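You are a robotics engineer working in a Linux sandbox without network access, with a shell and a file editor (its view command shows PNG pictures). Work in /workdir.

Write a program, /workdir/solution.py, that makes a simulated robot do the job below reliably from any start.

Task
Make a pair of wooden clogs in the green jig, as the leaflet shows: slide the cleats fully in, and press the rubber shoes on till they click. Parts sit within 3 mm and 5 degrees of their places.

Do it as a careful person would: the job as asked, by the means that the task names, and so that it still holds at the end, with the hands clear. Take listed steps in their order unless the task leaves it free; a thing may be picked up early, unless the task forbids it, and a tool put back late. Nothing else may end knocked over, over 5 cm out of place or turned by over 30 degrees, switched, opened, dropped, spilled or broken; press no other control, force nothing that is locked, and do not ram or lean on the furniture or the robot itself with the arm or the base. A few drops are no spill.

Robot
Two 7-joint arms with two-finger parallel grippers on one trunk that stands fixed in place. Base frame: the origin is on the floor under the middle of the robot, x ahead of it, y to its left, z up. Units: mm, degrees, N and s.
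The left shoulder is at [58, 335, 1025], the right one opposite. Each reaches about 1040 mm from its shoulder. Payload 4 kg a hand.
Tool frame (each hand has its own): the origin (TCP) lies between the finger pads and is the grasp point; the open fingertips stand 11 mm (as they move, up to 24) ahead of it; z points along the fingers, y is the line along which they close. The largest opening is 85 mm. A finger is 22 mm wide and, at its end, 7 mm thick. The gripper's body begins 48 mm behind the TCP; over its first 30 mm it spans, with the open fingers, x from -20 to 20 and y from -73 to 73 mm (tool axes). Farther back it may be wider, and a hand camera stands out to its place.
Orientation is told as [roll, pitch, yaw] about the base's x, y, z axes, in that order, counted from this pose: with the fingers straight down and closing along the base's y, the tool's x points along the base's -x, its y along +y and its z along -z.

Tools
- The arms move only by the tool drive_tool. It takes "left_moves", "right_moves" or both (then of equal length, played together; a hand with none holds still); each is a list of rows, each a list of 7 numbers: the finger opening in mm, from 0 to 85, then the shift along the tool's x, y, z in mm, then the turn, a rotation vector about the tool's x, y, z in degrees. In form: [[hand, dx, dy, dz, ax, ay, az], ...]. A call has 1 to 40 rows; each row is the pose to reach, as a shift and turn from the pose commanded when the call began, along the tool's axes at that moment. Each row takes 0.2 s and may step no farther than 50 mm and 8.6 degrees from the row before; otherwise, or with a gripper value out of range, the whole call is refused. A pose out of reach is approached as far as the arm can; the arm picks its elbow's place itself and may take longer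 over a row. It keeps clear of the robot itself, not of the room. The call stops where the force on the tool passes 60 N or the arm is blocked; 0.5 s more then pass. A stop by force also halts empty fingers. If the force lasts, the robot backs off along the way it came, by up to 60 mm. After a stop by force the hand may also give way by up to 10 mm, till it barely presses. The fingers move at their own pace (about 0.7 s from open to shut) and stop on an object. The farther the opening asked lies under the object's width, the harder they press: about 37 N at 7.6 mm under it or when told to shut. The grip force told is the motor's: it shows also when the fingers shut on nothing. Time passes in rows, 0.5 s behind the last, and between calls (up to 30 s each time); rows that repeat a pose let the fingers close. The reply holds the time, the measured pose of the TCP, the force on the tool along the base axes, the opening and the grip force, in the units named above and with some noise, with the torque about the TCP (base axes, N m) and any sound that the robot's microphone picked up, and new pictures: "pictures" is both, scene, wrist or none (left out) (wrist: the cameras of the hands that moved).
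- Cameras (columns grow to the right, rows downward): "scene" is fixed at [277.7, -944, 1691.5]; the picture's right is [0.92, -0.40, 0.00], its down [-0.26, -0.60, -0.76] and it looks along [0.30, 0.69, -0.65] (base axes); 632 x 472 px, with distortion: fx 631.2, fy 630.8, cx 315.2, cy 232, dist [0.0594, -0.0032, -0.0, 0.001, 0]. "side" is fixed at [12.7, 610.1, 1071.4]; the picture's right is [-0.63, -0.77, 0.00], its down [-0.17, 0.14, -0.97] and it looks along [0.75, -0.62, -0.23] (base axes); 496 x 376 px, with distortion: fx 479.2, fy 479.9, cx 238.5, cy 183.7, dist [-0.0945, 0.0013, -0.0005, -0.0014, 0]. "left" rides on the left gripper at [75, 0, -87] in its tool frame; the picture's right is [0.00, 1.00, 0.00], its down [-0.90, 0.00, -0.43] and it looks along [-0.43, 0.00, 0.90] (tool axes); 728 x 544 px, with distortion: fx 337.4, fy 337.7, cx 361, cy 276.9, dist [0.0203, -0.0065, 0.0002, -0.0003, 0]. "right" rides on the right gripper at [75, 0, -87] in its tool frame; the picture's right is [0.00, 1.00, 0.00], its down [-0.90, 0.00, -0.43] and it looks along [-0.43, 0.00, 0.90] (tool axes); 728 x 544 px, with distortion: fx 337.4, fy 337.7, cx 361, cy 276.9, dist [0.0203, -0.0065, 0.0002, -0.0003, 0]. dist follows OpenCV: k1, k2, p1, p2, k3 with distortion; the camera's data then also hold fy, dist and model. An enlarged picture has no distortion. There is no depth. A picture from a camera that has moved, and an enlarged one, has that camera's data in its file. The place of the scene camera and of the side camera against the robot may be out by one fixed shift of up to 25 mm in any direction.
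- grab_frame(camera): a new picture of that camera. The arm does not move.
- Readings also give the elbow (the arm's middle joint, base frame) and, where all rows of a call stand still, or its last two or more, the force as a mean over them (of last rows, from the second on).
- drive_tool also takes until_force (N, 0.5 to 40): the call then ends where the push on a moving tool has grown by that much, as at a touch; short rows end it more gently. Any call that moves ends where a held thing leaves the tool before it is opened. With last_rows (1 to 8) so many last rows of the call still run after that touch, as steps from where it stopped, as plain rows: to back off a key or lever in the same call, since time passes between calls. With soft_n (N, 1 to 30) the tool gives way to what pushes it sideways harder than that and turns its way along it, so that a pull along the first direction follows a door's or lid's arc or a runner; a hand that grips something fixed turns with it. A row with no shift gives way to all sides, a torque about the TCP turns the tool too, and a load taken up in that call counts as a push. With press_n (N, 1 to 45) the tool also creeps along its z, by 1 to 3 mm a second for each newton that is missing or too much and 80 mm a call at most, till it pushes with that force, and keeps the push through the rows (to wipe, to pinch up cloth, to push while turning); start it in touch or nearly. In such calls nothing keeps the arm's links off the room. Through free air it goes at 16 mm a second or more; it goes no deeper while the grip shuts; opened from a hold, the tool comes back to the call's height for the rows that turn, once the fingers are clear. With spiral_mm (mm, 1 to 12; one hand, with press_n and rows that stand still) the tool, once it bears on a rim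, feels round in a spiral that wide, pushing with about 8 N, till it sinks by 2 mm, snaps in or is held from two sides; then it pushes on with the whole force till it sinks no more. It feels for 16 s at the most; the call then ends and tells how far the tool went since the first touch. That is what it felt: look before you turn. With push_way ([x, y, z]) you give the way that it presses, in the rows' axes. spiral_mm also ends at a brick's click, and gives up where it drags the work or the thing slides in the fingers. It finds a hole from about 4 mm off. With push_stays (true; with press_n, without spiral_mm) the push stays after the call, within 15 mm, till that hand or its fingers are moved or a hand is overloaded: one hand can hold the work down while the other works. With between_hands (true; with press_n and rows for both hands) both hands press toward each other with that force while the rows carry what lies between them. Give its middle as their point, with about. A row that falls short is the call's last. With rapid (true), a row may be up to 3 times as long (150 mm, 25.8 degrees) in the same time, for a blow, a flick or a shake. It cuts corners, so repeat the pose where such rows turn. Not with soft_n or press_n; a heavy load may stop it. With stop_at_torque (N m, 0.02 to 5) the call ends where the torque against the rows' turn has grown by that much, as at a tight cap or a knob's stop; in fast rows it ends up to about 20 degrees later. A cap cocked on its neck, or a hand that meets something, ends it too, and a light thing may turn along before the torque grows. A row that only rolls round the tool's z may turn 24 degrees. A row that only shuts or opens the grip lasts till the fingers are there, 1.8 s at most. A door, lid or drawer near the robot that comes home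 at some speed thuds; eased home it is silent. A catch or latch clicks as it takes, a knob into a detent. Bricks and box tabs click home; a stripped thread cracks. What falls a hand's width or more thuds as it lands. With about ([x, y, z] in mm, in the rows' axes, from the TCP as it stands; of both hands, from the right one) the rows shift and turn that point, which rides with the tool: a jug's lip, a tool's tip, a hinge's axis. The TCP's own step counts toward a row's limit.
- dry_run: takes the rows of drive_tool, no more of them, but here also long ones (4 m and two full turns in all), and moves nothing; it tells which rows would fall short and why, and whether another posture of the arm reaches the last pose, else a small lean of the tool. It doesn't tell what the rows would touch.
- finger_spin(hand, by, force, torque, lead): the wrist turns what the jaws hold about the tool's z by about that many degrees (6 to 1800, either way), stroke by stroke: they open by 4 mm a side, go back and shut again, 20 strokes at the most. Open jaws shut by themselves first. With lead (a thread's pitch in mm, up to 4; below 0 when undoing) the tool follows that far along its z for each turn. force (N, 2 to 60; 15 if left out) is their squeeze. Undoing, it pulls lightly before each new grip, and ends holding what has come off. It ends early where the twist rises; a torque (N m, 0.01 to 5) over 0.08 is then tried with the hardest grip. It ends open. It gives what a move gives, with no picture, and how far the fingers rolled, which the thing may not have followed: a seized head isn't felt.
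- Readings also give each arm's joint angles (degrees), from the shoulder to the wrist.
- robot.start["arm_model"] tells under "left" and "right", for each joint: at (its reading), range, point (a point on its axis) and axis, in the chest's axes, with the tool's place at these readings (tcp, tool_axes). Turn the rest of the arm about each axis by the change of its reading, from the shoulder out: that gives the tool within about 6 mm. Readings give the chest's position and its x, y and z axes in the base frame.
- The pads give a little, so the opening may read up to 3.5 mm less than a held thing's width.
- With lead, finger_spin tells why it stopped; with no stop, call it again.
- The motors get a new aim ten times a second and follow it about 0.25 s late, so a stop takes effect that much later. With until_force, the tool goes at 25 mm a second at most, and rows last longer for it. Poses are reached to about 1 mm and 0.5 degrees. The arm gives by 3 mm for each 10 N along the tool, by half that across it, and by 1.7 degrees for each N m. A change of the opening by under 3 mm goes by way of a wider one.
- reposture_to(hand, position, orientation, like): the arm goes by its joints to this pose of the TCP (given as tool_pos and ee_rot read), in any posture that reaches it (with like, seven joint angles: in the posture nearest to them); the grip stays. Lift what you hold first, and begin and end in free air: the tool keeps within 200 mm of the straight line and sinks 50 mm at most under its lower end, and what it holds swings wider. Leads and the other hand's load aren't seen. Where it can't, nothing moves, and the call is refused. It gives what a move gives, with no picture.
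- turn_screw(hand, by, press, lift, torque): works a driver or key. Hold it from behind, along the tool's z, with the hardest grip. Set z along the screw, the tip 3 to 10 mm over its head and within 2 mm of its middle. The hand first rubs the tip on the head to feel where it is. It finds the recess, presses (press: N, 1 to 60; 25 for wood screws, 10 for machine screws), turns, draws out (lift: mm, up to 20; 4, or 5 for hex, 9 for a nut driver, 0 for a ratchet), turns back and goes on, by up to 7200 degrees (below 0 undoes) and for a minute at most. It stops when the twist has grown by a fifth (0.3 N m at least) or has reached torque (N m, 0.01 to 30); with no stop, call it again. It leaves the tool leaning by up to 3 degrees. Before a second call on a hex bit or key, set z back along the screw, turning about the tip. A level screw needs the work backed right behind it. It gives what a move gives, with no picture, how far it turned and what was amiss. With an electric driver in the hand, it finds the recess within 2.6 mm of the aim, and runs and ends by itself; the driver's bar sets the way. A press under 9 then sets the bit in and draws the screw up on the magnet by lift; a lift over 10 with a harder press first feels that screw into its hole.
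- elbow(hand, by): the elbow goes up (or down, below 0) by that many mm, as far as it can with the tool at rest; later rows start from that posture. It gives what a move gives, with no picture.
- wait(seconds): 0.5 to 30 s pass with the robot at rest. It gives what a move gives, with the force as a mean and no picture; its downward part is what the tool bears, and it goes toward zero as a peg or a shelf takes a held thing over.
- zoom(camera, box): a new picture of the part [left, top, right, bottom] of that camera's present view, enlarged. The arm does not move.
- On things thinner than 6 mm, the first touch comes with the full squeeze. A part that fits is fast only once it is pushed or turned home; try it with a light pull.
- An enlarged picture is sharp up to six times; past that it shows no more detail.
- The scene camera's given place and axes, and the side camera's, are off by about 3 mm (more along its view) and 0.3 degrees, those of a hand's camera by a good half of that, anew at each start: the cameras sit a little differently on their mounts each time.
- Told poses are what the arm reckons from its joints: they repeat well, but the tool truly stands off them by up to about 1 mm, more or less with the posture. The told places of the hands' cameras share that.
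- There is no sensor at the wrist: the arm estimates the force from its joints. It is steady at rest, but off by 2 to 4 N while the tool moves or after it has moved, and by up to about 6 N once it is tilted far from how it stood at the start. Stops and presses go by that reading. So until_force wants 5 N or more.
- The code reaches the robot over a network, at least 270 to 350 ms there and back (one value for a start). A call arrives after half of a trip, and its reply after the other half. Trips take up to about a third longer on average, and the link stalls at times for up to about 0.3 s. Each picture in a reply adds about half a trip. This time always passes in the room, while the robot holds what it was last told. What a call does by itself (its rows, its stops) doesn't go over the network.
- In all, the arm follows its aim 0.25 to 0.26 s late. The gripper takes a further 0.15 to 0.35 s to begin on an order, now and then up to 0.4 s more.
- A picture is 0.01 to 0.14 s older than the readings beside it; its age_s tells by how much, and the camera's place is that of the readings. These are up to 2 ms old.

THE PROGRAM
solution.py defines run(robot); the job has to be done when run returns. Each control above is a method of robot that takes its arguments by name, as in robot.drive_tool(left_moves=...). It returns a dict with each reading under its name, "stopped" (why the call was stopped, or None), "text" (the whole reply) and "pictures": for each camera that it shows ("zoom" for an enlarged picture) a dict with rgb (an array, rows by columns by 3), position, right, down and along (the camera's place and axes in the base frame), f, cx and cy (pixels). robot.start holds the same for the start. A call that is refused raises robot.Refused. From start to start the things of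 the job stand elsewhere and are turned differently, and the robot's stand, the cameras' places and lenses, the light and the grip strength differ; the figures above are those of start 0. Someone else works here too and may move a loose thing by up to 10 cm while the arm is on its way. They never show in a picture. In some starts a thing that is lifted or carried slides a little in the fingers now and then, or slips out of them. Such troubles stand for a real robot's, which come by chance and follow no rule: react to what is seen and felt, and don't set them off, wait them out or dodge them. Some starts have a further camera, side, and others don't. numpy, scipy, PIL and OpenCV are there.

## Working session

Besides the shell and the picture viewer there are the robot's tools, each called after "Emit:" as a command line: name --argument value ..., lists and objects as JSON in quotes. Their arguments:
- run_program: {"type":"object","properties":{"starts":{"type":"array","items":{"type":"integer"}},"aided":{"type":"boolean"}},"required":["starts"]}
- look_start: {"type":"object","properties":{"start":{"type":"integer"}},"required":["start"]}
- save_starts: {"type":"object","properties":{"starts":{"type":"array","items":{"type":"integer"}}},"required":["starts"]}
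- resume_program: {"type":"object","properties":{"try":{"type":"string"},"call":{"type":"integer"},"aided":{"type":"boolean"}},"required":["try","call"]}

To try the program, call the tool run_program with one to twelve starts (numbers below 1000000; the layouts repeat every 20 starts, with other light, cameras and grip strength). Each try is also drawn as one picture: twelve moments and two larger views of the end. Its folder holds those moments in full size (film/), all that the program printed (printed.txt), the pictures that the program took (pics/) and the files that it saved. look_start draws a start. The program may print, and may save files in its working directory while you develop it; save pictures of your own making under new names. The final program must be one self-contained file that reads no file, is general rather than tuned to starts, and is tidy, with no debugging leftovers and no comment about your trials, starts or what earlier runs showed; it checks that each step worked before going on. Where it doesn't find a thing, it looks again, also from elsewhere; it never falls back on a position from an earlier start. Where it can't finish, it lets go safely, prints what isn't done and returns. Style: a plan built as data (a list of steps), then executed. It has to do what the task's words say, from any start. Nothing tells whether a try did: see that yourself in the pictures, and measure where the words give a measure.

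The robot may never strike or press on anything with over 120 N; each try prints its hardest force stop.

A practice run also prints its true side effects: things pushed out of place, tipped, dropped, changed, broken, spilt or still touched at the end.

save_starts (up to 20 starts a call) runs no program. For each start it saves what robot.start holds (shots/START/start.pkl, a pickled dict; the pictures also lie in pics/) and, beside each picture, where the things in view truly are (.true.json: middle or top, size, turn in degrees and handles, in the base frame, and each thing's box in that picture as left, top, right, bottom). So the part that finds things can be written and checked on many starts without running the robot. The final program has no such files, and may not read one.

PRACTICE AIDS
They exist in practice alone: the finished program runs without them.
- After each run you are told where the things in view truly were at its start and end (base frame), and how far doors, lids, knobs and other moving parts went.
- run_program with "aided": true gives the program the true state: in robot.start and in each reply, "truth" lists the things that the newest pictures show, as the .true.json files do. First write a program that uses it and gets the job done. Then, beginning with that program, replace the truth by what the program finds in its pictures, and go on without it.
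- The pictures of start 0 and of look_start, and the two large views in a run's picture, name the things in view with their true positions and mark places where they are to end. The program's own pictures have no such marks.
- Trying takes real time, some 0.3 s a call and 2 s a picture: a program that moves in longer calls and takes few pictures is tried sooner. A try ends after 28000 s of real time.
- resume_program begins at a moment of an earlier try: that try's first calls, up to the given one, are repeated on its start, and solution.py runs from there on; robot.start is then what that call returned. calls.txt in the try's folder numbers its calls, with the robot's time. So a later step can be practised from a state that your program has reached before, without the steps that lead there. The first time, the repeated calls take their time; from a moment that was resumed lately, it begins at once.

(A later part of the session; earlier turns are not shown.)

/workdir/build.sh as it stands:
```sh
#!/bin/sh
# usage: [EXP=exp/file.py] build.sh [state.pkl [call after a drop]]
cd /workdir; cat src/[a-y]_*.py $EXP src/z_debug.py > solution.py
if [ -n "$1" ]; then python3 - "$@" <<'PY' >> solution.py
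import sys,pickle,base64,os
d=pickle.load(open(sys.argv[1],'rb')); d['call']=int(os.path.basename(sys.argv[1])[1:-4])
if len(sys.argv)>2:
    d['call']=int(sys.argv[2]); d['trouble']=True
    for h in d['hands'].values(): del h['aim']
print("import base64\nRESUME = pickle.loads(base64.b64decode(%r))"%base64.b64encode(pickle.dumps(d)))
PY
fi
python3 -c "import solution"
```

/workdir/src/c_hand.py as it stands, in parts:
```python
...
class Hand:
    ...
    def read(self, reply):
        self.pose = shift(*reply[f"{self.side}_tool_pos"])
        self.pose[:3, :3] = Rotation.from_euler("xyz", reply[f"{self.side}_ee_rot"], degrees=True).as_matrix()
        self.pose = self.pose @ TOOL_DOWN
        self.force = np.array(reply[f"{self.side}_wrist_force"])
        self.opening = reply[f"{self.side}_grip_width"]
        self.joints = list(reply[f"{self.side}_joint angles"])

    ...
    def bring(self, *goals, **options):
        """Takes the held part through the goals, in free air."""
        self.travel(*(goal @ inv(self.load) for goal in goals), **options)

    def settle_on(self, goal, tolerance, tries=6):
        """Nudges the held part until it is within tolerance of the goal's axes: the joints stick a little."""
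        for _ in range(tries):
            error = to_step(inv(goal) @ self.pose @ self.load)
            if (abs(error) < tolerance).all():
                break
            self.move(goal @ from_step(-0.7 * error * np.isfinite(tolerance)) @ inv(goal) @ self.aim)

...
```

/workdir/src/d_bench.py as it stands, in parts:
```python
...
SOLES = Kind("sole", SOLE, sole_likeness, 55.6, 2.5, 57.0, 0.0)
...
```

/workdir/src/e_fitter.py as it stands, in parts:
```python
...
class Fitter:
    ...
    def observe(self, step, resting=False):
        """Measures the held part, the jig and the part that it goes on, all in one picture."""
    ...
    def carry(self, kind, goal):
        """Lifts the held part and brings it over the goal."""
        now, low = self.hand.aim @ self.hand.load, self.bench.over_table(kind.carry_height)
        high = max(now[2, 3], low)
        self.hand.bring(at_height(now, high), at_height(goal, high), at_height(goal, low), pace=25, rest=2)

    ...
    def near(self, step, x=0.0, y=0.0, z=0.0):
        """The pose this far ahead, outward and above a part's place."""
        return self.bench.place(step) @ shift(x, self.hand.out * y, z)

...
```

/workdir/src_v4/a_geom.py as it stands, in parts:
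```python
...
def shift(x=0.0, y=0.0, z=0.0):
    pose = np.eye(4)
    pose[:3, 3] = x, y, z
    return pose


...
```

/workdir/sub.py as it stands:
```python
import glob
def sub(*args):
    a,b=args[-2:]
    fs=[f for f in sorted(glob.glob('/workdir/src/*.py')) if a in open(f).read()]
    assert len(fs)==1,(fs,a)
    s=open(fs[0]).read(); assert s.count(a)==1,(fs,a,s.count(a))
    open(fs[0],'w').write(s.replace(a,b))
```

View /workdir/runs/035_start3004/film.png

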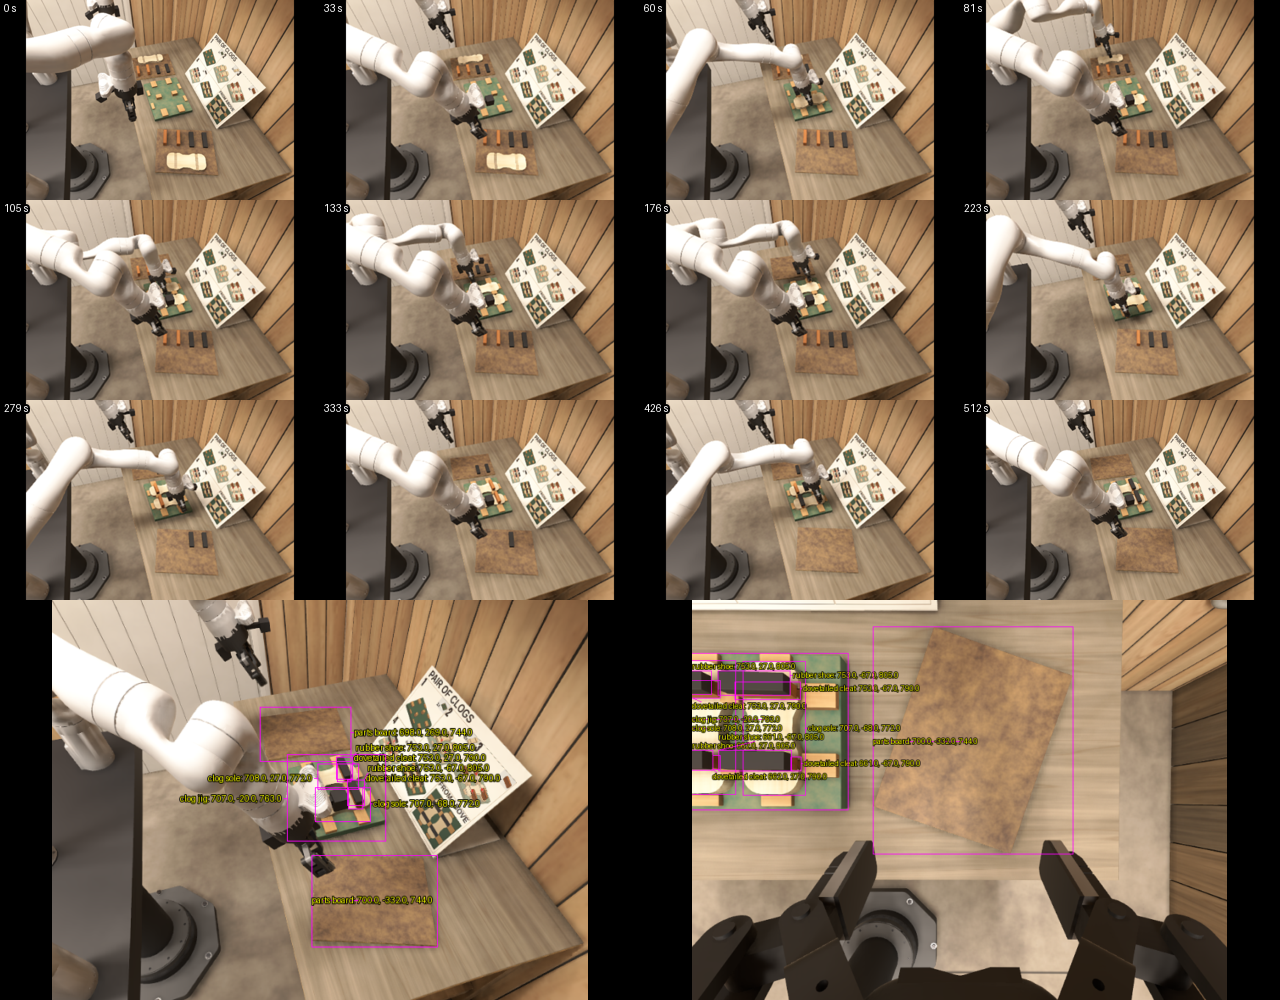

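```bash
cd /workdir && ./build.sh
```

```text
(no output)
```

Emit:
run_program --starts '[3010,3011,3012,3013,3014,3015,3016,3017,3018,3019,3020,3021]'

```text
start 3010: the program ran to its end; ended at 594 s after 266 calls; force stops 0; side effects: none; picture: runs/036_start3010/film.png
truly, at the start (base frame, mm): clog sole middle [724.0, 337.0, 757.0], turned -85.0 degrees; dovetailed cleat middle [638.0, 222.0, 765.0], turned -85.0 degrees; dovetailed cleat middle [700.0, 227.0, 765.0], turned -85.0 degrees; clog sole middle [702.0, -398.0, 757.0], turned -86.0 degrees; dovetailed cleat middle [599.0, -297.0, 765.0], turned -86.0 degrees; dovetailed cleat middle [662.0, -292.0, 765.0], turned -86.0 degrees; rubber shoe middle [763.0, 232.0, 755.0], turned -85.0 degrees; rubber shoe middle [826.0, 237.0, 755.0], turned -85.0 degrees; rubber shoe middle [725.0, -288.0, 755.0], turned -86.0 degrees; rubber shoe middle [787.0, -283.0, 755.0], turned -86.0 degrees; parts board middle [728.0, 279.0, 744.0], turned -85.0 degrees; clog jig middle [707.0, -20.0, 763.0], turned -90.0 degrees
truly, at the end (base frame, mm): clog sole middle [707.0, 27.0, 772.0], turned -90.0 degrees; dovetailed cleat middle [753.0, 27.0, 790.0], turned -90.0 degrees; dovetailed cleat middle [661.0, 27.0, 790.0], turned -90.0 degrees; clog sole middle [708.0, -67.0, 772.0], turned -90.0 degrees; dovetailed cleat middle [754.0, -67.0, 790.0], turned -90.0 degrees; dovetailed cleat middle [662.0, -67.0, 790.0], turned -90.0 degrees; rubber shoe middle [661.0, 27.0, 805.0], turned -90.0 degrees; rubber shoe middle [753.0, 27.0, 805.0], turned -90.0 degrees; rubber shoe middle [754.0, -67.0, 805.0], turned -91.0 degrees; rubber shoe middle [662.0, -67.0, 805.0], turned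 -90.0 degrees; parts board middle [697.0, -340.0, 744.0], turned -86.0 degrees; parts board middle [728.0, 279.0, 744.0], turned -85.0 degrees; clog jig middle [707.0, -20.0, 763.0], turned -90.0 degrees
left sole: the part slipped out of the fingers
right near cleat: the part slipped out of the fingers
Both clogs are finished.

start 3011: the program ran to its end; ended at 417 s after 218 calls; force stops 0; side effects: none; picture: runs/036_start3011/film.png
truly, at the start (base frame, mm): clog sole middle [687.0, 300.0, 757.0], turned -93.0 degrees; dovetailed cleat middle [586.0, 198.0, 765.0], turned -93.0 degrees; dovetailed cleat middle [649.0, 194.0, 765.0], turned -93.0 degrees; clog sole middle [736.0, -356.0, 757.0], turned -89.0 degrees; dovetailed cleat middle [639.0, -249.0, 765.0], turned -89.0 degrees; dovetailed cleat middle [702.0, -248.0, 765.0], turned -89.0 degrees; rubber shoe middle [712.0, 191.0, 755.0], turned -93.0 degrees; rubber shoe middle [774.0, 187.0, 755.0], turned -93.0 degrees; rubber shoe middle [765.0, -247.0, 755.0], turned -89.0 degrees; rubber shoe middle [828.0, -246.0, 755.0], turned -89.0 degrees; parts board middle [684.0, 242.0, 744.0], turned -93.0 degrees; clog jig middle [707.0, -20.0, 763.0], turned -90.0 degrees; parts board middle [735.0, -298.0, 744.0], turned -89.0 degrees
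truly, at the end (base frame, mm): clog sole middle [707.0, 27.0, 772.0], turned -90.0 degrees; dovetailed cleat middle [661.0, 27.0, 790.0], turned -90.0 degrees; dovetailed cleat middle [753.0, 27.0, 790.0], turned -90.0 degrees; clog sole middle [708.0, -67.0, 772.0], turned -90.0 degrees; dovetailed cleat middle [662.0, -67.0, 790.0], turned -90.0 degrees; dovetailed cleat middle [754.0, -67.0, 790.0], turned -90.0 degrees; rubber shoe middle [753.0, 27.0, 805.0], turned -90.0 degrees; rubber shoe middle [661.0, 27.0, 805.0], turned -90.0 degrees; rubber shoe middle [662.0, -67.0, 805.0], turned -90.0 degrees; rubber shoe middle [754.0, -67.0, 805.0], turned -90.0 degrees; parts board middle [684.0, 243.0, 744.0], turned -93.0 degrees; parts board middle [735.0, -298.0, 744.0], turned -89.0 degrees; clog jig middle [707.0, -20.0, 763.0], turned -90.0 degrees
Both clogs are finished.

start 3012: the program ran to its end; ended at 464 s after 234 calls; force stops 0; side effects: none; picture: runs/036_start3012/film.png
truly, at the start (base frame, mm): clog sole middle [686.0, 299.0, 757.0], turned -90.0 degrees; dovetailed cleat middle [592.0, 190.0, 765.0], turned -90.0 degrees; dovetailed cleat middle [655.0, 191.0, 765.0], turned -90.0 degrees; clog sole middle [733.0, -362.0, 757.0], turned -78.0 degrees; dovetailed cleat middle [618.0, -276.0, 765.0], turned -78.0 degrees; dovetailed cleat middle [680.0, -263.0, 765.0], turned -78.0 degrees; rubber shoe middle [718.0, 191.0, 755.0], turned -90.0 degrees; rubber shoe middle [781.0, 192.0, 755.0], turned -90.0 degrees; rubber shoe middle [742.0, -250.0, 755.0], turned -78.0 degrees; rubber shoe middle [803.0, -238.0, 755.0], turned -78.0 degrees; parts board middle [687.0, 241.0, 744.0], turned -90.0 degrees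; clog jig middle [707.0, -20.0, 763.0], turned -90.0 degrees
truly, at the end (base frame, mm): clog sole middle [708.0, 27.0, 772.0], turned -90.0 degrees; dovetailed cleat middle [754.0, 27.0, 790.0], turned -90.0 degrees; dovetailed cleat middle [662.0, 27.0, 790.0], turned -90.0 degrees; clog sole middle [707.0, -67.0, 772.0], turned -90.0 degrees; dovetailed cleat middle [753.0, -67.0, 790.0], turned -90.0 degrees; dovetailed cleat middle [662.0, -67.0, 790.0], turned -90.0 degrees; rubber shoe middle [662.0, 27.0, 805.0], turned -90.0 degrees; rubber shoe middle [754.0, 27.0, 805.0], turned -90.0 degrees; rubber shoe middle [662.0, -67.0, 805.0], turned -91.0 degrees; rubber shoe middle [753.0, -67.0, 805.0], turned -90.0 degrees; parts board middle [687.0, 241.0, 744.0], turned -90.0 degrees; parts board middle [721.0, -306.0, 744.0], turned -78.0 degrees; clog jig middle [707.0, -20.0, 763.0], turned -90.0 degrees
right near cleat: the cleat does not enter its groove
Both clogs are finished.

start 3013: the program ran to its end; ended at 427 s after 218 calls; force stops 0; side effects: none; picture: runs/036_start3013/film.png
truly, at the start (base frame, mm): clog sole middle [676.0, 316.0, 757.0], turned -85.0 degrees; dovetailed cleat middle [590.0, 200.0, 765.0], turned -85.0 degrees; dovetailed cleat middle [653.0, 205.0, 765.0], turned -85.0 degrees; clog sole middle [666.0, -357.0, 757.0], turned -98.0 degrees; dovetailed cleat middle [588.0, -236.0, 765.0], turned -98.0 degrees; dovetailed cleat middle [650.0, -246.0, 765.0], turned -98.0 degrees; rubber shoe middle [716.0, 210.0, 755.0], turned -85.0 degrees; rubber shoe middle [779.0, 215.0, 755.0], turned -85.0 degrees; rubber shoe middle [713.0, -255.0, 755.0], turned -98.0 degrees; rubber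 shoe middle [775.0, -264.0, 755.0], turned -98.0 degrees; parts board middle [681.0, 258.0, 744.0], turned -85.0 degrees; parts board middle [675.0, -300.0, 744.0], turned -98.0 degrees; clog jig middle [707.0, -20.0, 763.0], turned -90.0 degrees
truly, at the end (base frame, mm): clog sole middle [707.0, 27.0, 772.0], turned -90.0 degrees; dovetailed cleat middle [753.0, 27.0, 790.0], turned -90.0 degrees; dovetailed cleat middle [661.0, 28.0, 790.0], turned -90.0 degrees; clog sole middle [707.0, -67.0, 772.0], turned -90.0 degrees; dovetailed cleat middle [662.0, -67.0, 790.0], turned -90.0 degrees; dovetailed cleat middle [754.0, -67.0, 790.0], turned -90.0 degrees; rubber shoe middle [661.0, 28.0, 805.0], turned -90.0 degrees; rubber shoe middle [753.0, 27.0, 805.0], turned -90.0 degrees; rubber shoe middle [662.0, -67.0, 805.0], turned -90.0 degrees; rubber shoe middle [754.0, -67.0, 805.0], turned -90.0 degrees; parts board middle [675.0, -300.0, 744.0], turned -98.0 degrees; parts board middle [681.0, 258.0, 744.0], turned -85.0 degrees; clog jig middle [707.0, -20.0, 763.0], turned -90.0 degrees
Both clogs are finished.

start 3014: the program ran to its end; ended at 641 s after 303 calls; force stops 0; side effects: none; picture: runs/036_start3014/film.png
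truly, at the start (base frame, mm): clog sole middle [669.0, 320.0, 757.0], turned -94.0 degrees; dovetailed cleat middle [567.0, 219.0, 765.0], turned -94.0 degrees; dovetailed cleat middle [629.0, 214.0, 765.0], turned -94.0 degrees; clog sole middle [713.0, -409.0, 757.0], turned -94.0 degrees; dovetailed cleat middle [626.0, -295.0, 765.0], turned -94.0 degrees; dovetailed cleat middle [688.0, -299.0, 765.0], turned -94.0 degrees; rubber shoe middle [692.0, 210.0, 755.0], turned -94.0 degrees; rubber shoe middle [755.0, 206.0, 755.0], turned -94.0 degrees; rubber shoe middle [751.0, -304.0, 755.0], turned -94.0 degrees; rubber shoe middle [814.0, -308.0, 755.0], turned -94.0 degrees; parts board middle [665.0, 262.0, 744.0], turned -94.0 degrees
truly, at the end (base frame, mm): clog sole middle [707.0, 27.0, 772.0], turned -90.0 degrees; dovetailed cleat middle [661.0, 27.0, 790.0], turned -90.0 degrees; dovetailed cleat middle [753.0, 27.0, 790.0], turned -90.0 degrees; clog sole middle [708.0, -67.0, 772.0], turned -90.0 degrees; dovetailed cleat middle [754.0, -67.0, 790.0], turned -90.0 degrees; dovetailed cleat middle [662.0, -67.0, 790.0], turned -90.0 degrees; rubber shoe middle [753.0, 27.0, 805.0], turned -90.0 degrees; rubber shoe middle [661.0, 27.0, 805.0], turned -90.0 degrees; rubber shoe middle [754.0, -67.0, 805.0], turned -90.0 degrees; rubber shoe middle [662.0, -67.0, 805.0], turned -90.0 degrees; parts board middle [665.0, 262.0, 744.0], turned -94.0 degrees; parts board middle [717.0, -351.0, 744.0], turned -94.0 degrees; clog jig middle [707.0, -20.0, 763.0], turned -90.0 degrees; clog leaflet middle [939.0, 45.0, 873.0], turned -89.0 degrees
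left sole: the sole rests on a stop
left sole: the sole rests on a stop
right far cleat: the cleat does not enter its groove
right near shoe: no shoe stands ready on the board
Both clogs are finished.

start 3015: the program ran to its end; ended at 452 s after 234 calls; force stops 0; side effects: none; picture: runs/036_start3015/film.png
truly, at the start (base frame, mm): clog sole middle [682.0, 330.0, 757.0], turned -84.0 degrees; dovetailed cleat middle [600.0, 212.0, 765.0], turned -84.0 degrees; dovetailed cleat middle [662.0, 219.0, 765.0], turned -84.0 degrees; clog sole middle [700.0, -385.0, 757.0], turned -108.0 degrees; dovetailed cleat middle [645.0, -253.0, 765.0], turned -108.0 degrees; dovetailed cleat middle [704.0, -273.0, 765.0], turned -108.0 degrees; rubber shoe middle [725.0, 226.0, 755.0], turned -84.0 degrees; rubber shoe middle [788.0, 233.0, 755.0], turned -84.0 degrees; rubber shoe middle [764.0, -293.0, 755.0], turned -108.0 degrees; rubber shoe middle [824.0, -312.0, 755.0], turned -108.0 degrees; parts board middle [689.0, 272.0, 744.0], turned -84.0 degrees
truly, at the end (base frame, mm): clog sole middle [707.0, 27.0, 772.0], turned -90.0 degrees; dovetailed cleat middle [753.0, 27.0, 790.0], turned -90.0 degrees; dovetailed cleat middle [661.0, 27.0, 790.0], turned -90.0 degrees; clog sole middle [708.0, -67.0, 772.0], turned -90.0 degrees; dovetailed cleat middle [754.0, -67.0, 790.0], turned -90.0 degrees; dovetailed cleat middle [662.0, -67.0, 790.0], turned -90.0 degrees; rubber shoe middle [661.0, 27.0, 805.0], turned -90.0 degrees; rubber shoe middle [753.0, 27.0, 805.0], turned -90.0 degrees; rubber shoe middle [662.0, -67.0, 805.0], turned -90.0 degrees; rubber shoe middle [754.0, -67.0, 805.0], turned -90.0 degrees; parts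 board middle [689.0, 272.0, 744.0], turned -84.0 degrees; parts board middle [719.0, -330.0, 744.0], turned -108.0 degrees; clog jig middle [707.0, -20.0, 763.0], turned -90.0 degrees
right far cleat: the cleat does not enter its groove
Both clogs are finished.

start 3016: the program ran to its end; ended at 587 s after 263 calls; force stops 0; side effects: none; picture: runs/036_start3016/film.png
truly, at the start (base frame, mm): clog sole middle [713.0, 305.0, 757.0], turned -87.0 degrees; dovetailed cleat middle [622.0, 193.0, 765.0], turned -87.0 degrees; dovetailed cleat middle [685.0, 195.0, 765.0], turned -87.0 degrees; clog sole middle [694.0, -339.0, 757.0], turned -87.0 degrees; dovetailed cleat middle [594.0, -237.0, 765.0], turned -87.0 degrees; dovetailed cleat middle [656.0, -233.0, 765.0], turned -87.0 degrees; rubber shoe middle [748.0, 198.0, 755.0], turned -87.0 degrees; rubber shoe middle [811.0, 201.0, 755.0], turned -87.0 degrees; rubber shoe middle [719.0, -230.0, 755.0], turned -87.0 degrees; rubber shoe middle [782.0, -226.0, 755.0], turned -87.0 degrees; parts board middle [715.0, 247.0, 744.0], turned -87.0 degrees
truly, at the end (base frame, mm): clog sole middle [708.0, 27.0, 772.0], turned -90.0 degrees; dovetailed cleat middle [754.0, 27.0, 790.0], turned -90.0 degrees; dovetailed cleat middle [662.0, 27.0, 790.0], turned -90.0 degrees; clog sole middle [707.0, -67.0, 772.0], turned -90.0 degrees; dovetailed cleat middle [753.0, -68.0, 790.0], turned -90.0 degrees; dovetailed cleat middle [661.0, -67.0, 790.0], turned -90.0 degrees; rubber shoe middle [662.0, 27.0, 805.0], turned -90.0 degrees; rubber shoe middle [754.0, 27.0, 805.0], turned -89.0 degrees; rubber shoe middle [661.0, -67.0, 805.0], turned -90.0 degrees; rubber shoe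 middle [753.0, -68.0, 805.0], turned -90.0 degrees; parts board middle [691.0, -281.0, 744.0], turned -87.0 degrees; parts board middle [715.0, 247.0, 744.0], turned -87.0 degrees; clog jig middle [707.0, -20.0, 763.0], turned -90.0 degrees
left near cleat: no cleat stands ready on the board
right near cleat: the part slipped out of the fingers
Both clogs are finished.

start 3017: the program ran to its end; ended at 418 s after 215 calls; force stops 0; side effects: none; picture: runs/036_start3017/film.png
truly, at the start (base frame, mm): clog sole middle [719.0, 299.0, 757.0], turned -91.0 degrees; dovetailed cleat middle [622.0, 194.0, 765.0], turned -91.0 degrees; dovetailed cleat middle [685.0, 192.0, 765.0], turned -91.0 degrees; clog sole middle [691.0, -364.0, 757.0], turned -83.0 degrees; dovetailed cleat middle [583.0, -269.0, 765.0], turned -83.0 degrees; dovetailed cleat middle [646.0, -261.0, 765.0], turned -83.0 degrees; rubber shoe middle [748.0, 191.0, 755.0], turned -91.0 degrees; rubber shoe middle [811.0, 189.0, 755.0], turned -91.0 degrees; rubber shoe middle [708.0, -253.0, 755.0], turned -83.0 degrees; rubber shoe middle [771.0, -245.0, 755.0], turned -83.0 degrees; parts board middle [718.0, 241.0, 744.0], turned -91.0 degrees; parts board middle [684.0, -306.0, 744.0], turned -83.0 degrees; clog jig middle [707.0, -20.0, 763.0], turned -90.0 degrees
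truly, at the end (base frame, mm): clog sole middle [707.0, 27.0, 772.0], turned -90.0 degrees; dovetailed cleat middle [753.0, 27.0, 790.0], turned -90.0 degrees; dovetailed cleat middle [661.0, 27.0, 790.0], turned -90.0 degrees; clog sole middle [707.0, -67.0, 772.0], turned -90.0 degrees; dovetailed cleat middle [661.0, -67.0, 790.0], turned -90.0 degrees; dovetailed cleat middle [753.0, -67.0, 790.0], turned -90.0 degrees; rubber shoe middle [753.0, 27.0, 805.0], turned -90.0 degrees; rubber shoe middle [661.0, 27.0, 805.0], turned -90.0 degrees; rubber shoe middle [661.0, -67.0, 805.0], turned -90.0 degrees; rubber shoe middle [753.0, -67.0, 805.0], turned -90.0 degrees; parts board middle [684.0, -306.0, 744.0], turned -83.0 degrees; parts board middle [718.0, 241.0, 744.0], turned -91.0 degrees; clog jig middle [707.0, -20.0, 763.0], turned -90.0 degrees
Both clogs are finished.

start 3018: the program ran to its end; ended at 486 s after 239 calls; force stops 0; side effects: none; picture: runs/036_start3018/film.png
truly, at the start (base frame, mm): clog sole middle [675.0, 308.0, 757.0], turned -85.0 degrees; dovetailed cleat middle [590.0, 192.0, 765.0], turned -85.0 degrees; dovetailed cleat middle [653.0, 198.0, 765.0], turned -85.0 degrees; clog sole middle [696.0, -396.0, 757.0], turned -90.0 degrees; dovetailed cleat middle [601.0, -288.0, 765.0], turned -90.0 degrees; dovetailed cleat middle [664.0, -288.0, 765.0], turned -90.0 degrees; rubber shoe middle [716.0, 204.0, 755.0], turned -85.0 degrees; rubber shoe middle [778.0, 209.0, 755.0], turned -85.0 degrees; rubber shoe middle [727.0, -287.0, 755.0], turned -90.0 degrees; rubber shoe middle [790.0, -287.0, 755.0], turned -90.0 degrees; parts board middle [696.0, -338.0, 744.0], turned -90.0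 degrees; parts board middle [680.0, 250.0, 744.0], turned -85.0 degrees; clog jig middle [707.0, -20.0, 763.0], turned -90.0 degrees
truly, at the end (base frame, mm): clog sole middle [707.0, 27.0, 772.0], turned -90.0 degrees; dovetailed cleat middle [661.0, 27.0, 790.0], turned -90.0 degrees; dovetailed cleat middle [753.0, 27.0, 790.0], turned -90.0 degrees; clog sole middle [707.0, -67.0, 772.0], turned -90.0 degrees; dovetailed cleat middle [753.0, -67.0, 790.0], turned -90.0 degrees; dovetailed cleat middle [661.0, -67.0, 790.0], turned -90.0 degrees; rubber shoe middle [661.0, 27.0, 805.0], turned -90.0 degrees; rubber shoe middle [753.0, 27.0, 805.0], turned -90.0 degrees; rubber shoe middle [753.0, -67.0, 805.0], turned -90.0 degrees; rubber shoe middle [661.0, -67.0, 805.0], turned -90.0 degrees; parts board middle [680.0, 251.0, 744.0], turned -85.0 degrees; parts board middle [696.0, -337.0, 744.0], turned -90.0 degrees; clog jig middle [707.0, -20.0, 763.0], turned -90.0 degrees
left sole: the sole rests on a stop
left sole: the sole rests on a stop
Both clogs are finished.

start 3019: the program ran to its end; ended at 423 s after 216 calls; force stops 0; side effects: none; picture: runs/036_start3019/film.png
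truly, at the start (base frame, mm): clog sole middle [735.0, 302.0, 757.0], turned -96.0 degrees; dovetailed cleat middle [629.0, 204.0, 765.0], turned -96.0 degrees; dovetailed cleat middle [692.0, 198.0, 765.0], turned -96.0 degrees; clog sole middle [692.0, -381.0, 757.0], turned -96.0 degrees; dovetailed cleat middle [609.0, -264.0, 765.0], turned -96.0 degrees; dovetailed cleat middle [672.0, -271.0, 765.0], turned -96.0 degrees; rubber shoe middle [754.0, 191.0, 755.0], turned -96.0 degrees; rubber shoe middle [817.0, 185.0, 755.0], turned -96.0 degrees; rubber shoe middle [734.0, -277.0, 755.0], turned -96.0 degrees; rubber shoe middle [797.0, -284.0, 755.0], turned -96.0 degrees; parts board middle [729.0, 244.0, 744.0], turned -96.0 degrees; clog jig middle [707.0, -20.0, 763.0], turned -90.0 degrees
truly, at the end (base frame, mm): clog sole middle [707.0, 27.0, 772.0], turned -90.0 degrees; dovetailed cleat middle [753.0, 27.0, 790.0], turned -90.0 degrees; dovetailed cleat middle [661.0, 27.0, 790.0], turned -90.0 degrees; clog sole middle [707.0, -67.0, 772.0], turned -90.0 degrees; dovetailed cleat middle [753.0, -67.0, 790.0], turned -90.0 degrees; dovetailed cleat middle [661.0, -67.0, 790.0], turned -90.0 degrees; rubber shoe middle [753.0, 27.0, 805.0], turned -90.0 degrees; rubber shoe middle [661.0, 27.0, 805.0], turned -90.0 degrees; rubber shoe middle [661.0, -67.0, 805.0], turned -90.0 degrees; rubber shoe middle [753.0, -67.0, 805.0], turned -90.0 degrees; parts board middle [698.0, -324.0, 744.0], turned -96.0 degrees; parts board middle [729.0, 244.0, 744.0], turned -96.0 degrees; clog jig middle [707.0, -20.0, 763.0], turned -90.0 degrees
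Both clogs are finished.

start 3020: the program ran to its end; ended at 413 s after 217 calls; force stops 0; side effects: none; picture: runs/036_start3020/film.png
truly, at the start (base frame, mm): clog sole middle [737.0, 325.0, 757.0], turned -87.0 degrees; dovetailed cleat middle [648.0, 212.0, 765.0], turned -87.0 degrees; dovetailed cleat middle [711.0, 216.0, 765.0], turned -87.0 degrees; clog sole middle [710.0, -370.0, 757.0], turned -83.0 degrees; dovetailed cleat middle [603.0, -274.0, 765.0], turned -83.0 degrees; dovetailed cleat middle [665.0, -266.0, 765.0], turned -83.0 degrees; rubber shoe middle [774.0, 219.0, 755.0], turned -87.0 degrees; rubber shoe middle [837.0, 223.0, 755.0], turned -87.0 degrees; rubber shoe middle [728.0, -259.0, 755.0], turned -83.0 degrees; rubber shoe middle [791.0, -251.0, 755.0], turned -83.0 degrees; parts board middle [703.0, -312.0, 744.0], turned -83.0 degrees; parts board middle [740.0, 267.0, 744.0], turned -87.0 degrees; clog jig middle [707.0, -20.0, 763.0], turned -90.0 degrees
truly, at the end (base frame, mm): clog sole middle [707.0, 27.0, 772.0], turned -90.0 degrees; dovetailed cleat middle [753.0, 27.0, 790.0], turned -90.0 degrees; dovetailed cleat middle [661.0, 28.0, 790.0], turned -90.0 degrees; clog sole middle [707.0, -67.0, 772.0], turned -90.0 degrees; dovetailed cleat middle [753.0, -67.0, 790.0], turned -90.0 degrees; dovetailed cleat middle [661.0, -68.0, 790.0], turned -90.0 degrees; rubber shoe middle [661.0, 28.0, 805.0], turned -90.0 degrees; rubber shoe middle [753.0, 27.0, 805.0], turned -90.0 degrees; rubber shoe middle [753.0, -67.0, 805.0], turned -90.0 degrees; rubber shoe middle [661.0, -68.0, 805.0], turned -90.0 degrees; parts board middle [703.0, -312.0, 744.0], turned -83.0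 degrees; parts board middle [740.0, 267.0, 744.0], turned -87.0 degrees; clog jig middle [707.0, -20.0, 763.0], turned -90.0 degrees
Both clogs are finished.

start 3021: the program ran to its end; ended at 444 s after 218 calls; force stops 0; side effects: none; picture: runs/036_start3021/film.png
truly, at the start (base frame, mm): clog sole middle [669.0, 331.0, 757.0], turned -82.0 degrees; dovetailed cleat middle [589.0, 211.0, 765.0], turned -82.0 degrees; dovetailed cleat middle [652.0, 219.0, 765.0], turned -82.0 degrees; clog sole middle [718.0, -389.0, 757.0], turned -71.0 degrees; dovetailed cleat middle [593.0, -318.0, 765.0], turned -71.0 degrees; dovetailed cleat middle [652.0, -298.0, 765.0], turned -71.0 degrees; rubber shoe middle [714.0, 228.0, 755.0], turned -82.0 degrees; rubber shoe middle [777.0, 236.0, 755.0], turned -82.0 degrees; rubber shoe middle [712.0, -277.0, 755.0], turned -71.0 degrees; rubber shoe middle [771.0, -256.0, 755.0], turned -71.0 degrees; parts board middle [677.0, 273.0, 744.0], turned -82.0 degrees; clog jig middle [707.0, -20.0, 763.0], turned -90.0 degrees; parts board middle [699.0, -334.0, 744.0], turned -71.0 degrees
truly, at the end (base frame, mm): clog sole middle [707.0, 27.0, 772.0], turned -90.0 degrees; dovetailed cleat middle [661.0, 27.0, 790.0], turned -90.0 degrees; dovetailed cleat middle [753.0, 28.0, 790.0], turned -89.0 degrees; clog sole middle [708.0, -67.0, 772.0], turned -90.0 degrees; dovetailed cleat middle [754.0, -67.0, 790.0], turned -90.0 degrees; dovetailed cleat middle [662.0, -67.0, 790.0], turned -90.0 degrees; rubber shoe middle [753.0, 28.0, 805.0], turned -89.0 degrees; rubber shoe middle [661.0, 27.0, 805.0], turned -90.0 degrees; rubber shoe middle [754.0, -67.0, 805.0], turned -90.0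 degrees; rubber shoe middle [662.0, -67.0, 805.0], turned -90.0 degrees; parts board middle [677.0, 273.0, 744.0], turned -82.0 degrees; parts board middle [699.0, -334.0, 744.0], turned -71.0 degrees; clog jig middle [707.0, -20.0, 763.0], turned -90.0 degrees
Both clogs are finished.
```

```bash
cd /workdir; for s in 3014 3018; do echo == $s; grep -E "calibrate" runs/036_start$s/log.txt; sed -n '/= left sole/,/= left near cleat/p' runs/036_start$s/log.txt | grep -v -E "lying|detect" | cut -c1-150; done
```

```text
== 3014
[8] calibrate 1.0 [ 73.71   1.53 -87.42]
[12] calibrate 1.0 [ 74.16   2.38 -87.86]
[32] ===== left sole
[39] take 56.1 55.6 [ 0.76 -0.24 -0.59 -0.1  -0.1  -0.38] lean 15
[41]   in hand [ 0.15 -0.02  0.05  0.07  0.02 -0.19] 0.87 191
[41]   jig [706.46 -19.9  738.01   0.07  -0.02  -0.1 ] 0.84 154
[43] push -0.5 [ 0.55 -0.07 14.03] [-2.2  0.3 -1.7]
[44] down [ 1.7  -0.94  4.88] [-0.8  0.5 -0.6]
[47] down [ 1.45 -0.85  4.82] [-1.1  1.8 -0.4]
[50] down [ 8.44 -0.52  4.93] [-1.6  1.7  0.7]
[51] TROUBLE the sole rests on a stop
[53]   in hand [-0.13 -0.32  1.62 -0.01  0.    0.16] 0.68 163
[53]   turned? [ 0.16  0.03  0.1   0.16 -1.02  0.11] 0.9 193
[53]   jig [706.19 -20.01 737.85   0.1    0.12  -0.1 ] 0.79 149
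[57] push -0.5 [ 0.78 -0.74 13.09] [-0.9  0.8 -1.5]
[58] down [ 2.14 -0.7   5.24] [-2.3  0.8  1.1]
[61] down [ 2.49 -0.84  4.78] [-2.4  1.5  0.4]
[64] down [ 9.45 -0.73  5.14] [-2.7  1.5 -0.6]
[65] TROUBLE the sole rests on a stop
[67]   in hand [-0.22  0.02 -0.36 -0.03 -0.02 -0.01] 0.68 193
[67]   turned? [ 0.02  0.03  0.27 -0.04 -0.86  0.03] 0.88 193
[67]   jig [706.39 -20.11 738.     0.1   -0.02  -0.06] 0.84 151
[69] push -0.5 [-0.33 -0.18 13.98] [-1.3  0.  -0.9]
[70] down [-0.43 -0.69  0.88] [-3.   1.8  1.9]
[74]   jig [706.17 -20.4  738.11   0.04   0.11  -0.09] 0.68 229
[74]   measure sole [-0.   47.21 25.16 -0.08 -0.06 -0.01] 1.0 218
[74] ACCEPT? [-0.   -0.39  1.16  0.1 ] 1.4
[75] ===== left near cleat
== 3018
[8] calibrate 1.0 [ 76.04   0.68 -89.25]
[12] calibrate 1.0 [ 76.18   1.04 -86.16]
[31] ===== left sole
[38] take 56.0 55.6 [ 0.34  0.   -0.45 -0.11 -0.1   0.03] lean 15
[40]   in hand [ 0.15  0.03 -0.02  0.06  0.01 -0.01] 0.87 191
[40]   jig [707.   -19.81 738.6   -0.05  -0.08  -0.03] 0.93 182
[42] push -0.5 [ 0.39 -0.36 13.4 ] [1.2 0.2 0.7]
[43] down [ 1.14 -0.69  4.73] [ 1.6 -0.2  1.3]
[46] down [ 0.95 -0.79  4.57] [ 0.8 -0.7  0.7]
[49] down [ 6.47 -0.35  4.8 ] [ 0.2  0.7 -0.4]
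[50] TROUBLE the sole rests on a stop
[52]   in hand [-0.17  0.    1.86 -0.14  0.01 -0.01] 0.65 164
[52]   turned? [ 0.16 -0.03  0.16  0.   -1.22  0.02] 0.87 192
[52]   jig [706.84 -19.87 738.64   0.01  -0.08  -0.02] 0.88 157
[56] push -0.5 [ 0.74 -0.8  13.69] [-1.   0.6 -3.1]
[57] down [ 1.09 -0.98  4.62] [ 1.4 -2.1  0. ]
[60] down [ 1.16 -0.84  4.45] [-0.2 -1.1  1.5]
[63] down [ 7.84 -0.74  4.55] [-3.2 -1.3 -0.6]
[64] TROUBLE the sole rests on a stop
[66]   in hand [-0.17 -0.   -0.97 -0.03 -0.02 -0.08] 0.61 193
[66]   turned? [ 0.2   0.    0.11 -0.09 -1.57 -0.03] 0.9 193
[66]   jig [706.91 -19.9  738.71  -0.02  -0.07  -0.01] 0.9 155
[69] push -0.5 [-0.82 -0.69 13.58] [-0.1 -1.  -1. ]
[70] down [-0.73 -0.6   0.68] [ 1.  -1.1  3.9]
[74]   jig [706.76 -19.98 738.54   0.04   0.01  -0.05] 0.88 233
[74]   measure sole [-0.57 47.12 24.54 -0.21 -0.04  0.01] 1.0 218
[74] ACCEPT? [-0.57 -0.48  0.54  0.21] 1.4
[75] ===== left near cleat
```

```bash
cd /workdir && for s in 3012 3014 3015; do echo == $s; grep -B12 -A14 "does not enter" runs/036_start$s/log.txt | grep -v -E "lying|detect" | cut -c1-130; done; grep -B4 -A3 "stands ready" runs/036_start301[46]/log.txt | cut -c1-330
```

```text
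== 3012
[103] take 69.9 70.0 [ 0.37 -0.74 -0.4   0.02 -0.1  -0.06] lean 15
[105]   in hand [-0.2   0.1   0.22  0.06 -0.02  0.2 ] 0.79 246
[105]   jig [706.52 -19.55 739.11   0.08  -0.09   0.08] 0.94 131
[105]   measure sole [  0.64 -46.87  24.76   0.05  -0.01  -0.07] 1.0 176
[107] down [ 0.5  73.84 -0.18] [-0.8 -0.5  4.2]
[109]   in hand [-0.01  0.03 -0.03 -0.01 -0.01  0.06] 0.79 246
[109]   jig [706.58 -19.51 738.84   0.04  -0.05   0.12] 0.94 130
[109]   measure sole [  0.62 -46.97  24.92   0.02   0.    -0.09] 1.0 165
[109]   resting [ 0.14  0.04  0.25 -0.01 -0.14  0.06] 0.74 246
[115] ready [-0.09 73.99 -0.05] [-0.4  0.5  2. ]
[116] push 65 [ 1.21 69.83  0.14] [-1.5 -6.4  3.4]
[117] push 76 [ 0.77 74.33  0.25] [0.1 1.8 3. ]
[117] TROUBLE the cleat does not enter its groove
[119]   in hand [-0.12 -0.04 -0.31 -0.03 -0.01 -0.05] 0.84 246
[119]   jig [706.42 -19.3  738.85   0.07  -0.02   0.07] 0.93 144
[119]   measure sole [  0.62 -47.08  24.96   0.02  -0.01  -0.11] 0.99 176
[121] down [ 1.09 74.16 -0.35] [-1.2  0.3  4.7]
[123]   in hand [ 0.04  0.04  0.08 -0.01 -0.01  0.03] 0.81 246
[123]   jig [706.61 -19.42 738.85   0.08  -0.05   0.12] 0.89 130
[123]   measure sole [  0.62 -47.01  24.98   0.03  -0.02  -0.17] 1.0 167
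[123]   resting [ 0.16  0.05  0.34 -0.02 -0.05  0.02] 0.73 246
[125] ready [ 0.6  73.78  0.1 ] [0.9 0.  2. ]
[126] push 65 [ 0.34 64.78  0.09] [-0.3 -0.7  1.1]
[127] push 57 [-0.07 56.28  0.08] [ 1.  -1.2  1. ]
[128] push 4 [ 0.28  3.74 -0.1 ] [ 0.5 -1.   2.5]
[129] push -4 [ 0.26  0.19 -0.11] [-2.9 -6.3  3.5]
[133]   jig [706.76 -19.04 739.03   0.1   -0.     0.  ] 0.89 227
== 3014
[153]   in hand [ 0.26  0.04  0.06  0.02 -0.02 -0.17] 0.69 246
[153]   turned? [ 0.26  0.05 -0.31  0.02 -0.38 -0.11] 0.83 246
[153]   jig [707.22 -21.12 738.82  -0.01  -0.04  -0.17] 0.93 119
[153]   measure sole [  0.59 -47.1   25.03   0.01   0.01   0.04] 1.0 98
[155] down [ 0.75 73.94 -0.21] [-1.   0.4  5.2]
[157]   in hand [-0.1  -0.   -0.35 -0.01 -0.02 -0.04] 0.81 246
[157]   jig [707.61 -21.35 739.13   0.01  -0.04  -0.25] 0.82 105
[157]   measure sole [  0.64 -47.16  24.83  -0.01   0.02   0.1 ] 1.0 92
[157]   resting [ 0.13 -0.01  0.19  0.04 -0.14 -0.03] 0.71 246
[160] ready [ 0.01 73.93  0.1 ] [-0.9  0.4  4.3]
[161] push 65 [ 0.59 68.05  0.1 ] [-1.6 -2.8  4.2]
[162] push 76 [-0.03 73.87 -0.09] [-0.4  1.9  4.4]
[162] TROUBLE the cleat does not enter its groove
[164]   in hand [-0.17  0.   -0.43  0.09 -0.02  0.05] 0.76 246
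[164]   jig [707.45 -21.18 738.91  -0.04  -0.03  -0.23] 0.87 118
[164]   measure sole [  0.49 -47.09  24.83   0.01  -0.01   0.02] 1.0 98
[166] down [ 1.02 73.52 -0.4 ] [-0.8  0.4  3.9]
[168]   in hand [-0.03  0.04 -0.23 -0.05 -0.01 -0.08] 0.85 246
[168]   jig [707.42 -21.08 739.11   0.02  -0.04  -0.22] 0.83 104
[168]   measure sole [  0.62 -47.09  24.74   0.     0.01   0.09] 0.97 91
[168]   resting [ 0.15  0.    0.32 -0.04 -0.02 -0.07] 0.71 246
[169] ready [ 0.66 73.9   0.03] [0.4 1.9 2.6]
[170] push 65 [ 0.58 67.53  0.02] [-2.1 -1.5  4.1]
[171] push 57 [-0.4  56.21 -0.09] [0.5 0.  3.7]
[172] push 4 [ 0.18  4.47 -0.11] [ 1.3 -0.7  3.7]
[173] push -4 [0.21 0.29 0.19] [-3.  -5.4  5.2]
[177]   jig [707.06 -20.99 739.01   0.06   0.02  -0.14] 0.95 193
== 3015
[136] take 70.0 70.0 [ 0.76 -0.17 -0.4  -0.01  0.1   0.02] lean 15
[138]   in hand [-0.07 -0.02  0.09 -0.02 -0.02  0.04] 0.71 246
[138]   jig [706.09 -20.34 738.5   -0.03   0.01   0.06] 0.91 119
[138]   measure sole [  0.65 -46.87  24.89  -0.01  -0.01  -0.1 ] 1.0 99
[140] down [ 0.6  73.74 -0.22] [-0.9 -0.4  4.4]
[142]   in hand [ 0.   -0.    0.05 -0.06 -0.02 -0.03] 0.72 246
[142]   jig [706.39 -20.4  738.35  -0.01  -0.04   0.11] 0.97 107
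[142]   measure sole [  0.57 -46.8   24.8   -0.01   0.02  -0.11] 1.0 91
[142]   resting [ 0.07 -0.01 -0.03 -0.12 -0.25 -0.03] 0.77 246
[147] ready [-0.14 74.09 -0.12] [-0.3 -1.   3.4]
[148] push 65 [ 0.52 68.06  0.09] [-1.  -4.4  3.1]
[149] push 76 [ 0.62 75.14 -0.01] [-0.4  1.9  3.7]
[149] TROUBLE the cleat does not enter its groove
[151]   in hand [-0.01  0.02 -0.06 -0.04 -0.    0.01] 0.81 246
[151]   jig [706.07 -20.02 738.07  -0.    -0.    -0.06] 0.83 119
[151]   measure sole [  0.66 -47.13  24.88   0.01  -0.     0.14] 1.0 99
[153] down [ 1.69 73.63  0.07] [-0.2 -1.7  5. ]
[155]   in hand [ 0.01  0.01 -0.01 -0.04 -0.    0.04] 0.81 246
[155]   jig [706.15 -20.5  738.33   0.02  -0.04   0.17] 0.98 105
[155]   measure sole [  0.54 -46.68  24.69  -0.02   0.01  -0.16] 0.99 92
[155]   resting [-0.01  0.01 -0.08 -0.07 -0.02  0.06] 0.8 246
[156] ready [ 0.62 73.76  0.03] [1.1 0.6 3.1]
[157] push 65 [ 0.43 67.39  0.02] [-0.8 -3.   3.2]
[158] push 57 [ 0.17 58.22  0.02] [-1.2 -4.8  2.3]
[159] push 4 [0.24 4.62 0.1 ] [ 0.2 -3.8  3.1]
[160] push -4 [ 0.42 -0.06 -0.01] [-3.7 -7.2  3.4]
[164]   jig [706.38 -20.41 738.63  -0.09   0.06   0.11] 0.98 193
runs/036_start3014/log.txt-[178] ===== right near shoe
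runs/036_start3014/log.txt-[179] detect shoe [(814.6, -308.8, 748.3, -4.5, 1.0, 141, True), (751.7, -304.2, 748.2, -4.3, 1.0, 141, True), (816.1, -293.9, 747.6, -4.5, 0.69, 141, False), (813.9, -320.6, 747.7, -4.6, 0.61, 141, False), (812.6, -336.5, 748.0, -4.3, 0.63, 141, False)]
runs/036_start3014/log.txt-[181] detect shoe [(813.7, -309.0, 747.9, -4.3, 1.0, 104, True), (814.6, -295.3, 747.2, -4.4, 0.68, 104, False), (751.2, -304.3, 748.7, -4.3, 1.0, 141, True), (752.2, -291.0, 748.6, -4.3, 0.63, 141, False)]
runs/036_start3014/log.txt-[183] detect shoe []
runs/036_start3014/log.txt:[183] TROUBLE no shoe stands ready on the board
runs/036_start3014/log.txt-[190]   jig [708.   -20.01 739.71   0.11   0.02  -0.01] 0.96 360
runs/036_start3014/log.txt-[190]   lying [856.53 -81.26 768.51] top [0.93 0.01 0.36] 0.68 126 46 False True
runs/036_start3014/log.txt-[190]   lying [707.87 -67.82 772.79] top [ 0.   -0.01  1.  ] 1.0 295 291 True True
--
runs/036_start3016/log.txt-[48] ===== left near cleat
runs/036_start3016/log.txt-[49] detect cleat [(685.2, 196.1, 747.6, 2.7, 0.9, 147, True), (622.1, 192.8, 746.2, 2.5, 0.89, 104, True), (684.5, 212.2, 747.3, 2.4, 0.65, 147, False), (622.4, 184.4, 747.2, 2.5, 0.84, 104, False), (621.9, 198.7, 747.2, 2.2, 0.67, 104, False), (622.8, 163.5, 747.8, 1.2, 0.65, 115, False)]
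runs/036_start3016/log.txt-[51] detect cleat [(685.7, 195.6, 749.6, 2.6, 0.89, 104, True), (622.5, 192.8, 747.9, 2.6, 0.97, 136, True), (685.1, 204.5, 748.8, 2.8, 0.69, 104, False), (622.0, 205.7, 748.2, 2.6, 0.61, 136, False), (686.2, 181.6, 748.5, 2.8, 0.63, 104, False)]
runs/036_start3016/log.txt-[53] detect cleat [(685.1, 195.4, 748.8, 2.5, 0.74, 212, False)]
runs/036_start3016/log.txt:[53] TROUBLE no cleat stands ready on the board
runs/036_start3016/log.txt-[60]   jig [707.02 -20.19 739.18  -0.05  -0.04   0.03] 0.96 410
runs/036_start3016/log.txt-[60]   lying [707.74  27.38 771.61] top [-0.    0.01  1.  ] 1.0 645 641 True True
runs/036_start3016/log.txt-[60]   lying [880.38  11.64 776.52] top [-0.31  0.24 -0.92] 0.31 123 -41 False True
```

```bash
cd /workdir && cat > t20.py <<'E'
import glob,re,numpy as np,collections
S=collections.defaultdict(list);C=collections.defaultdict(list)
for f in sorted(glob.glob('runs/02[5-9]*/log.txt')+glob.glob('runs/03*/log.txt')):
    L=open(f).read().split('\n'); step=None
    for i,l in enumerate(L):
        if '=====' in l: step=l.split('===== ')[1]
        num=lambda s:[float(x) for x in re.findall(r'-?\d+\.?\d*',s.split('[')[2].split(']')[0])]
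        if step and 'sole' in step and 'push -0.5' in l and ' down ' in L[i+1]:
            seq=[]
            for m in L[i+1:i+5]:
                if ' down ' in m: seq.append(num(m))
                elif 'NOTE' not in m: break
            S[step].append((num(l)[0],seq[0][0],len(seq),seq[-1][2]<3))
        if step and 'cleat' in step and ' ready ' in l:
            ok=not any('does not enter' in m for m in L[i+1:i+6])
            C[step].append((num(l)[0],ok))
for k,v in S.items():
    print(k,len(v)); print('  first ok',sorted(a for a,b,n,ok in v if n==1 and ok)); print('  caught',[(a,b,n,ok) for a,b,n,ok in v if n>1 or not ok])
for k,v in C.items(): print(k,len(v),'ok range',np.percentile([a for a,ok in v if ok],[0,50,100]),'miss',[a for a,ok in v if not ok])
E
python3 t20.py
```

```text
Traceback (most recent call last):
  File "/workdir/t20.py", line 16, in <module>
    C[step].append((num(l)[0],ok))
                    ~~~^^^
  File "/workdir/t20.py", line 7, in <lambda>
    num=lambda s:[float(x) for x in re.findall(r'-?\d+\.?\d*',s.split('[')[2].split(']')[0])]
                                                              ~~~~~~~~~~~~^^^
IndexError: list index out of range
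```

```bash
cd /workdir && sed -i "s/' ready ' in l/'] ready [' in l/" t20.py && python3 t20.py
```

```text
right sole 25
  first ok [-0.51, -0.29, -0.24, -0.21, -0.18, -0.17, -0.1, -0.05, -0.04, -0.02, 0.0, 0.08, 0.08, 0.09, 0.17, 0.2, 0.23, 0.38, 0.45]
  caught [(0.24, 1.02, 2, True), (0.29, 0.18, 2, True), (0.36, -0.06, 3, False), (0.36, 1.98, 2, True), (0.05, 1.25, 2, True), (0.5, 1.35, 2, True)]
left sole 27
  first ok [-0.82, -0.48, -0.42, -0.36, -0.33, -0.28, -0.28, -0.15, -0.13, -0.13, -0.12, -0.03, 0.0, 0.01, 0.15, 0.3, 0.34, 0.35, 0.35]
  caught [(0.57, 0.93, 2, True), (-0.31, 0.28, 2, True), (0.6, 1.02, 3, True), (0.51, 1.4, 2, True), (0.55, 1.7, 3, False), (0.78, 2.14, 3, False), (0.39, 1.14, 3, False), (0.74, 1.09, 3, False)]
left near cleat 23 ok range [-0.56 -0.02  0.28] miss []
left far cleat 22 ok range [-0.32   0.015  0.29 ] miss []
right near cleat 23 ok range [-0.26   0.015  0.6  ] miss [-0.09]
right far cleat 24 ok range [-0.24   0.085  0.66 ] miss [0.01, -0.14]
```

```bash
cd /workdir && python3 - <<'E'
from sub import sub
sub('''        """Lowers the sole beside the tall centre stops, to just over the low ones."""
        self.carry(SOLES, self.near(step, 0, 2))
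        self.observe(step)
        self.hand.bring(self.near(step, bias, 2, 27), self.near(step, bias, 2, 14), pace=5, until_force=8)
        self.hand.settle_on(self.near(step, bias, 2, 14), (0.35, 1, 1, 0.5, 0.5, 0.4))
''','''        """Lowers the sole beside the tall centre stops, to just over the low ones. It is held a little
        short of its place, as the hand drifts ahead on the rest of the way down."""
        ready = self.near(step, bias - 0.5, 2, 14)
        self.carry(SOLES, self.near(step, 0, 2))
        self.observe(step)
        self.hand.bring(ready @ shift(z=13), ready, pace=5, until_force=8)
        self.hand.settle_on(ready, (0.35, 1, 1, 0.5, 0.5, 0.4))
''')
E
./build.sh; sed -n '183,215p' runs/036_start3014/log.txt >/dev/null; grep -A45 "no shoe stands ready" runs/036_start3014/log.txt | grep -v lying | cut -c1-150 | head -12; ls runs/036_start3014/v18*
```

```text
[183] TROUBLE no shoe stands ready on the board
[190]   jig [708.   -20.01 739.71   0.11   0.02  -0.01] 0.96 360
[203] retrieve [ 751.06 -304.56  749.25    0.      0.     -4.28] 0 0 floor 748.7
[203] set right 12 holds
[204] plan pick z [ 0.71 -0.05 -0.71] y [-0.07 -1.    0.  ] width 76.0 85.0 put z [ 0.71 -0.05 -0.71] top [0. 0. 1.] [ 711.98 -410.28  746.4 ]
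[207] take 75.6 76.0 [ 0.44  0.18 -0.17 -0.06  0.1   0.16] lean 45
[210] set down [-0.27  0.13  2.63  0.07  0.1  -0.15] [1.4 0.6 2.3]
[220]   jig [707.48 -19.31 740.12   0.12  -0.01   0.05] 0.99 377
[234] repo time_s: 500.6 | left_tool_pos: [582.0, 269.9, 993.7] | left_ee_rot: [0.0, 24.9, -179.9] | left_wrist_force: [-1.6, -0.6, -0.4] | left_momen
[234] reposture [-45.0, 37.6, -77.3, 101.1, 58.1, 56.1, -50.2] (np.float64(0.6234708839592802), np.float64(0.2704782797037163))
[235] retrieve [ 757.45 -391.78  749.22    0.      0.     -9.69] 0 1 floor 749.1
[236] retrieve [ 712.02 -409.35  748.84    0.      0.    175.68] 0 1 floor 748.8
runs/036_start3014/v181_40_det.jpg
runs/036_start3014/v183_41_det.jpg
```

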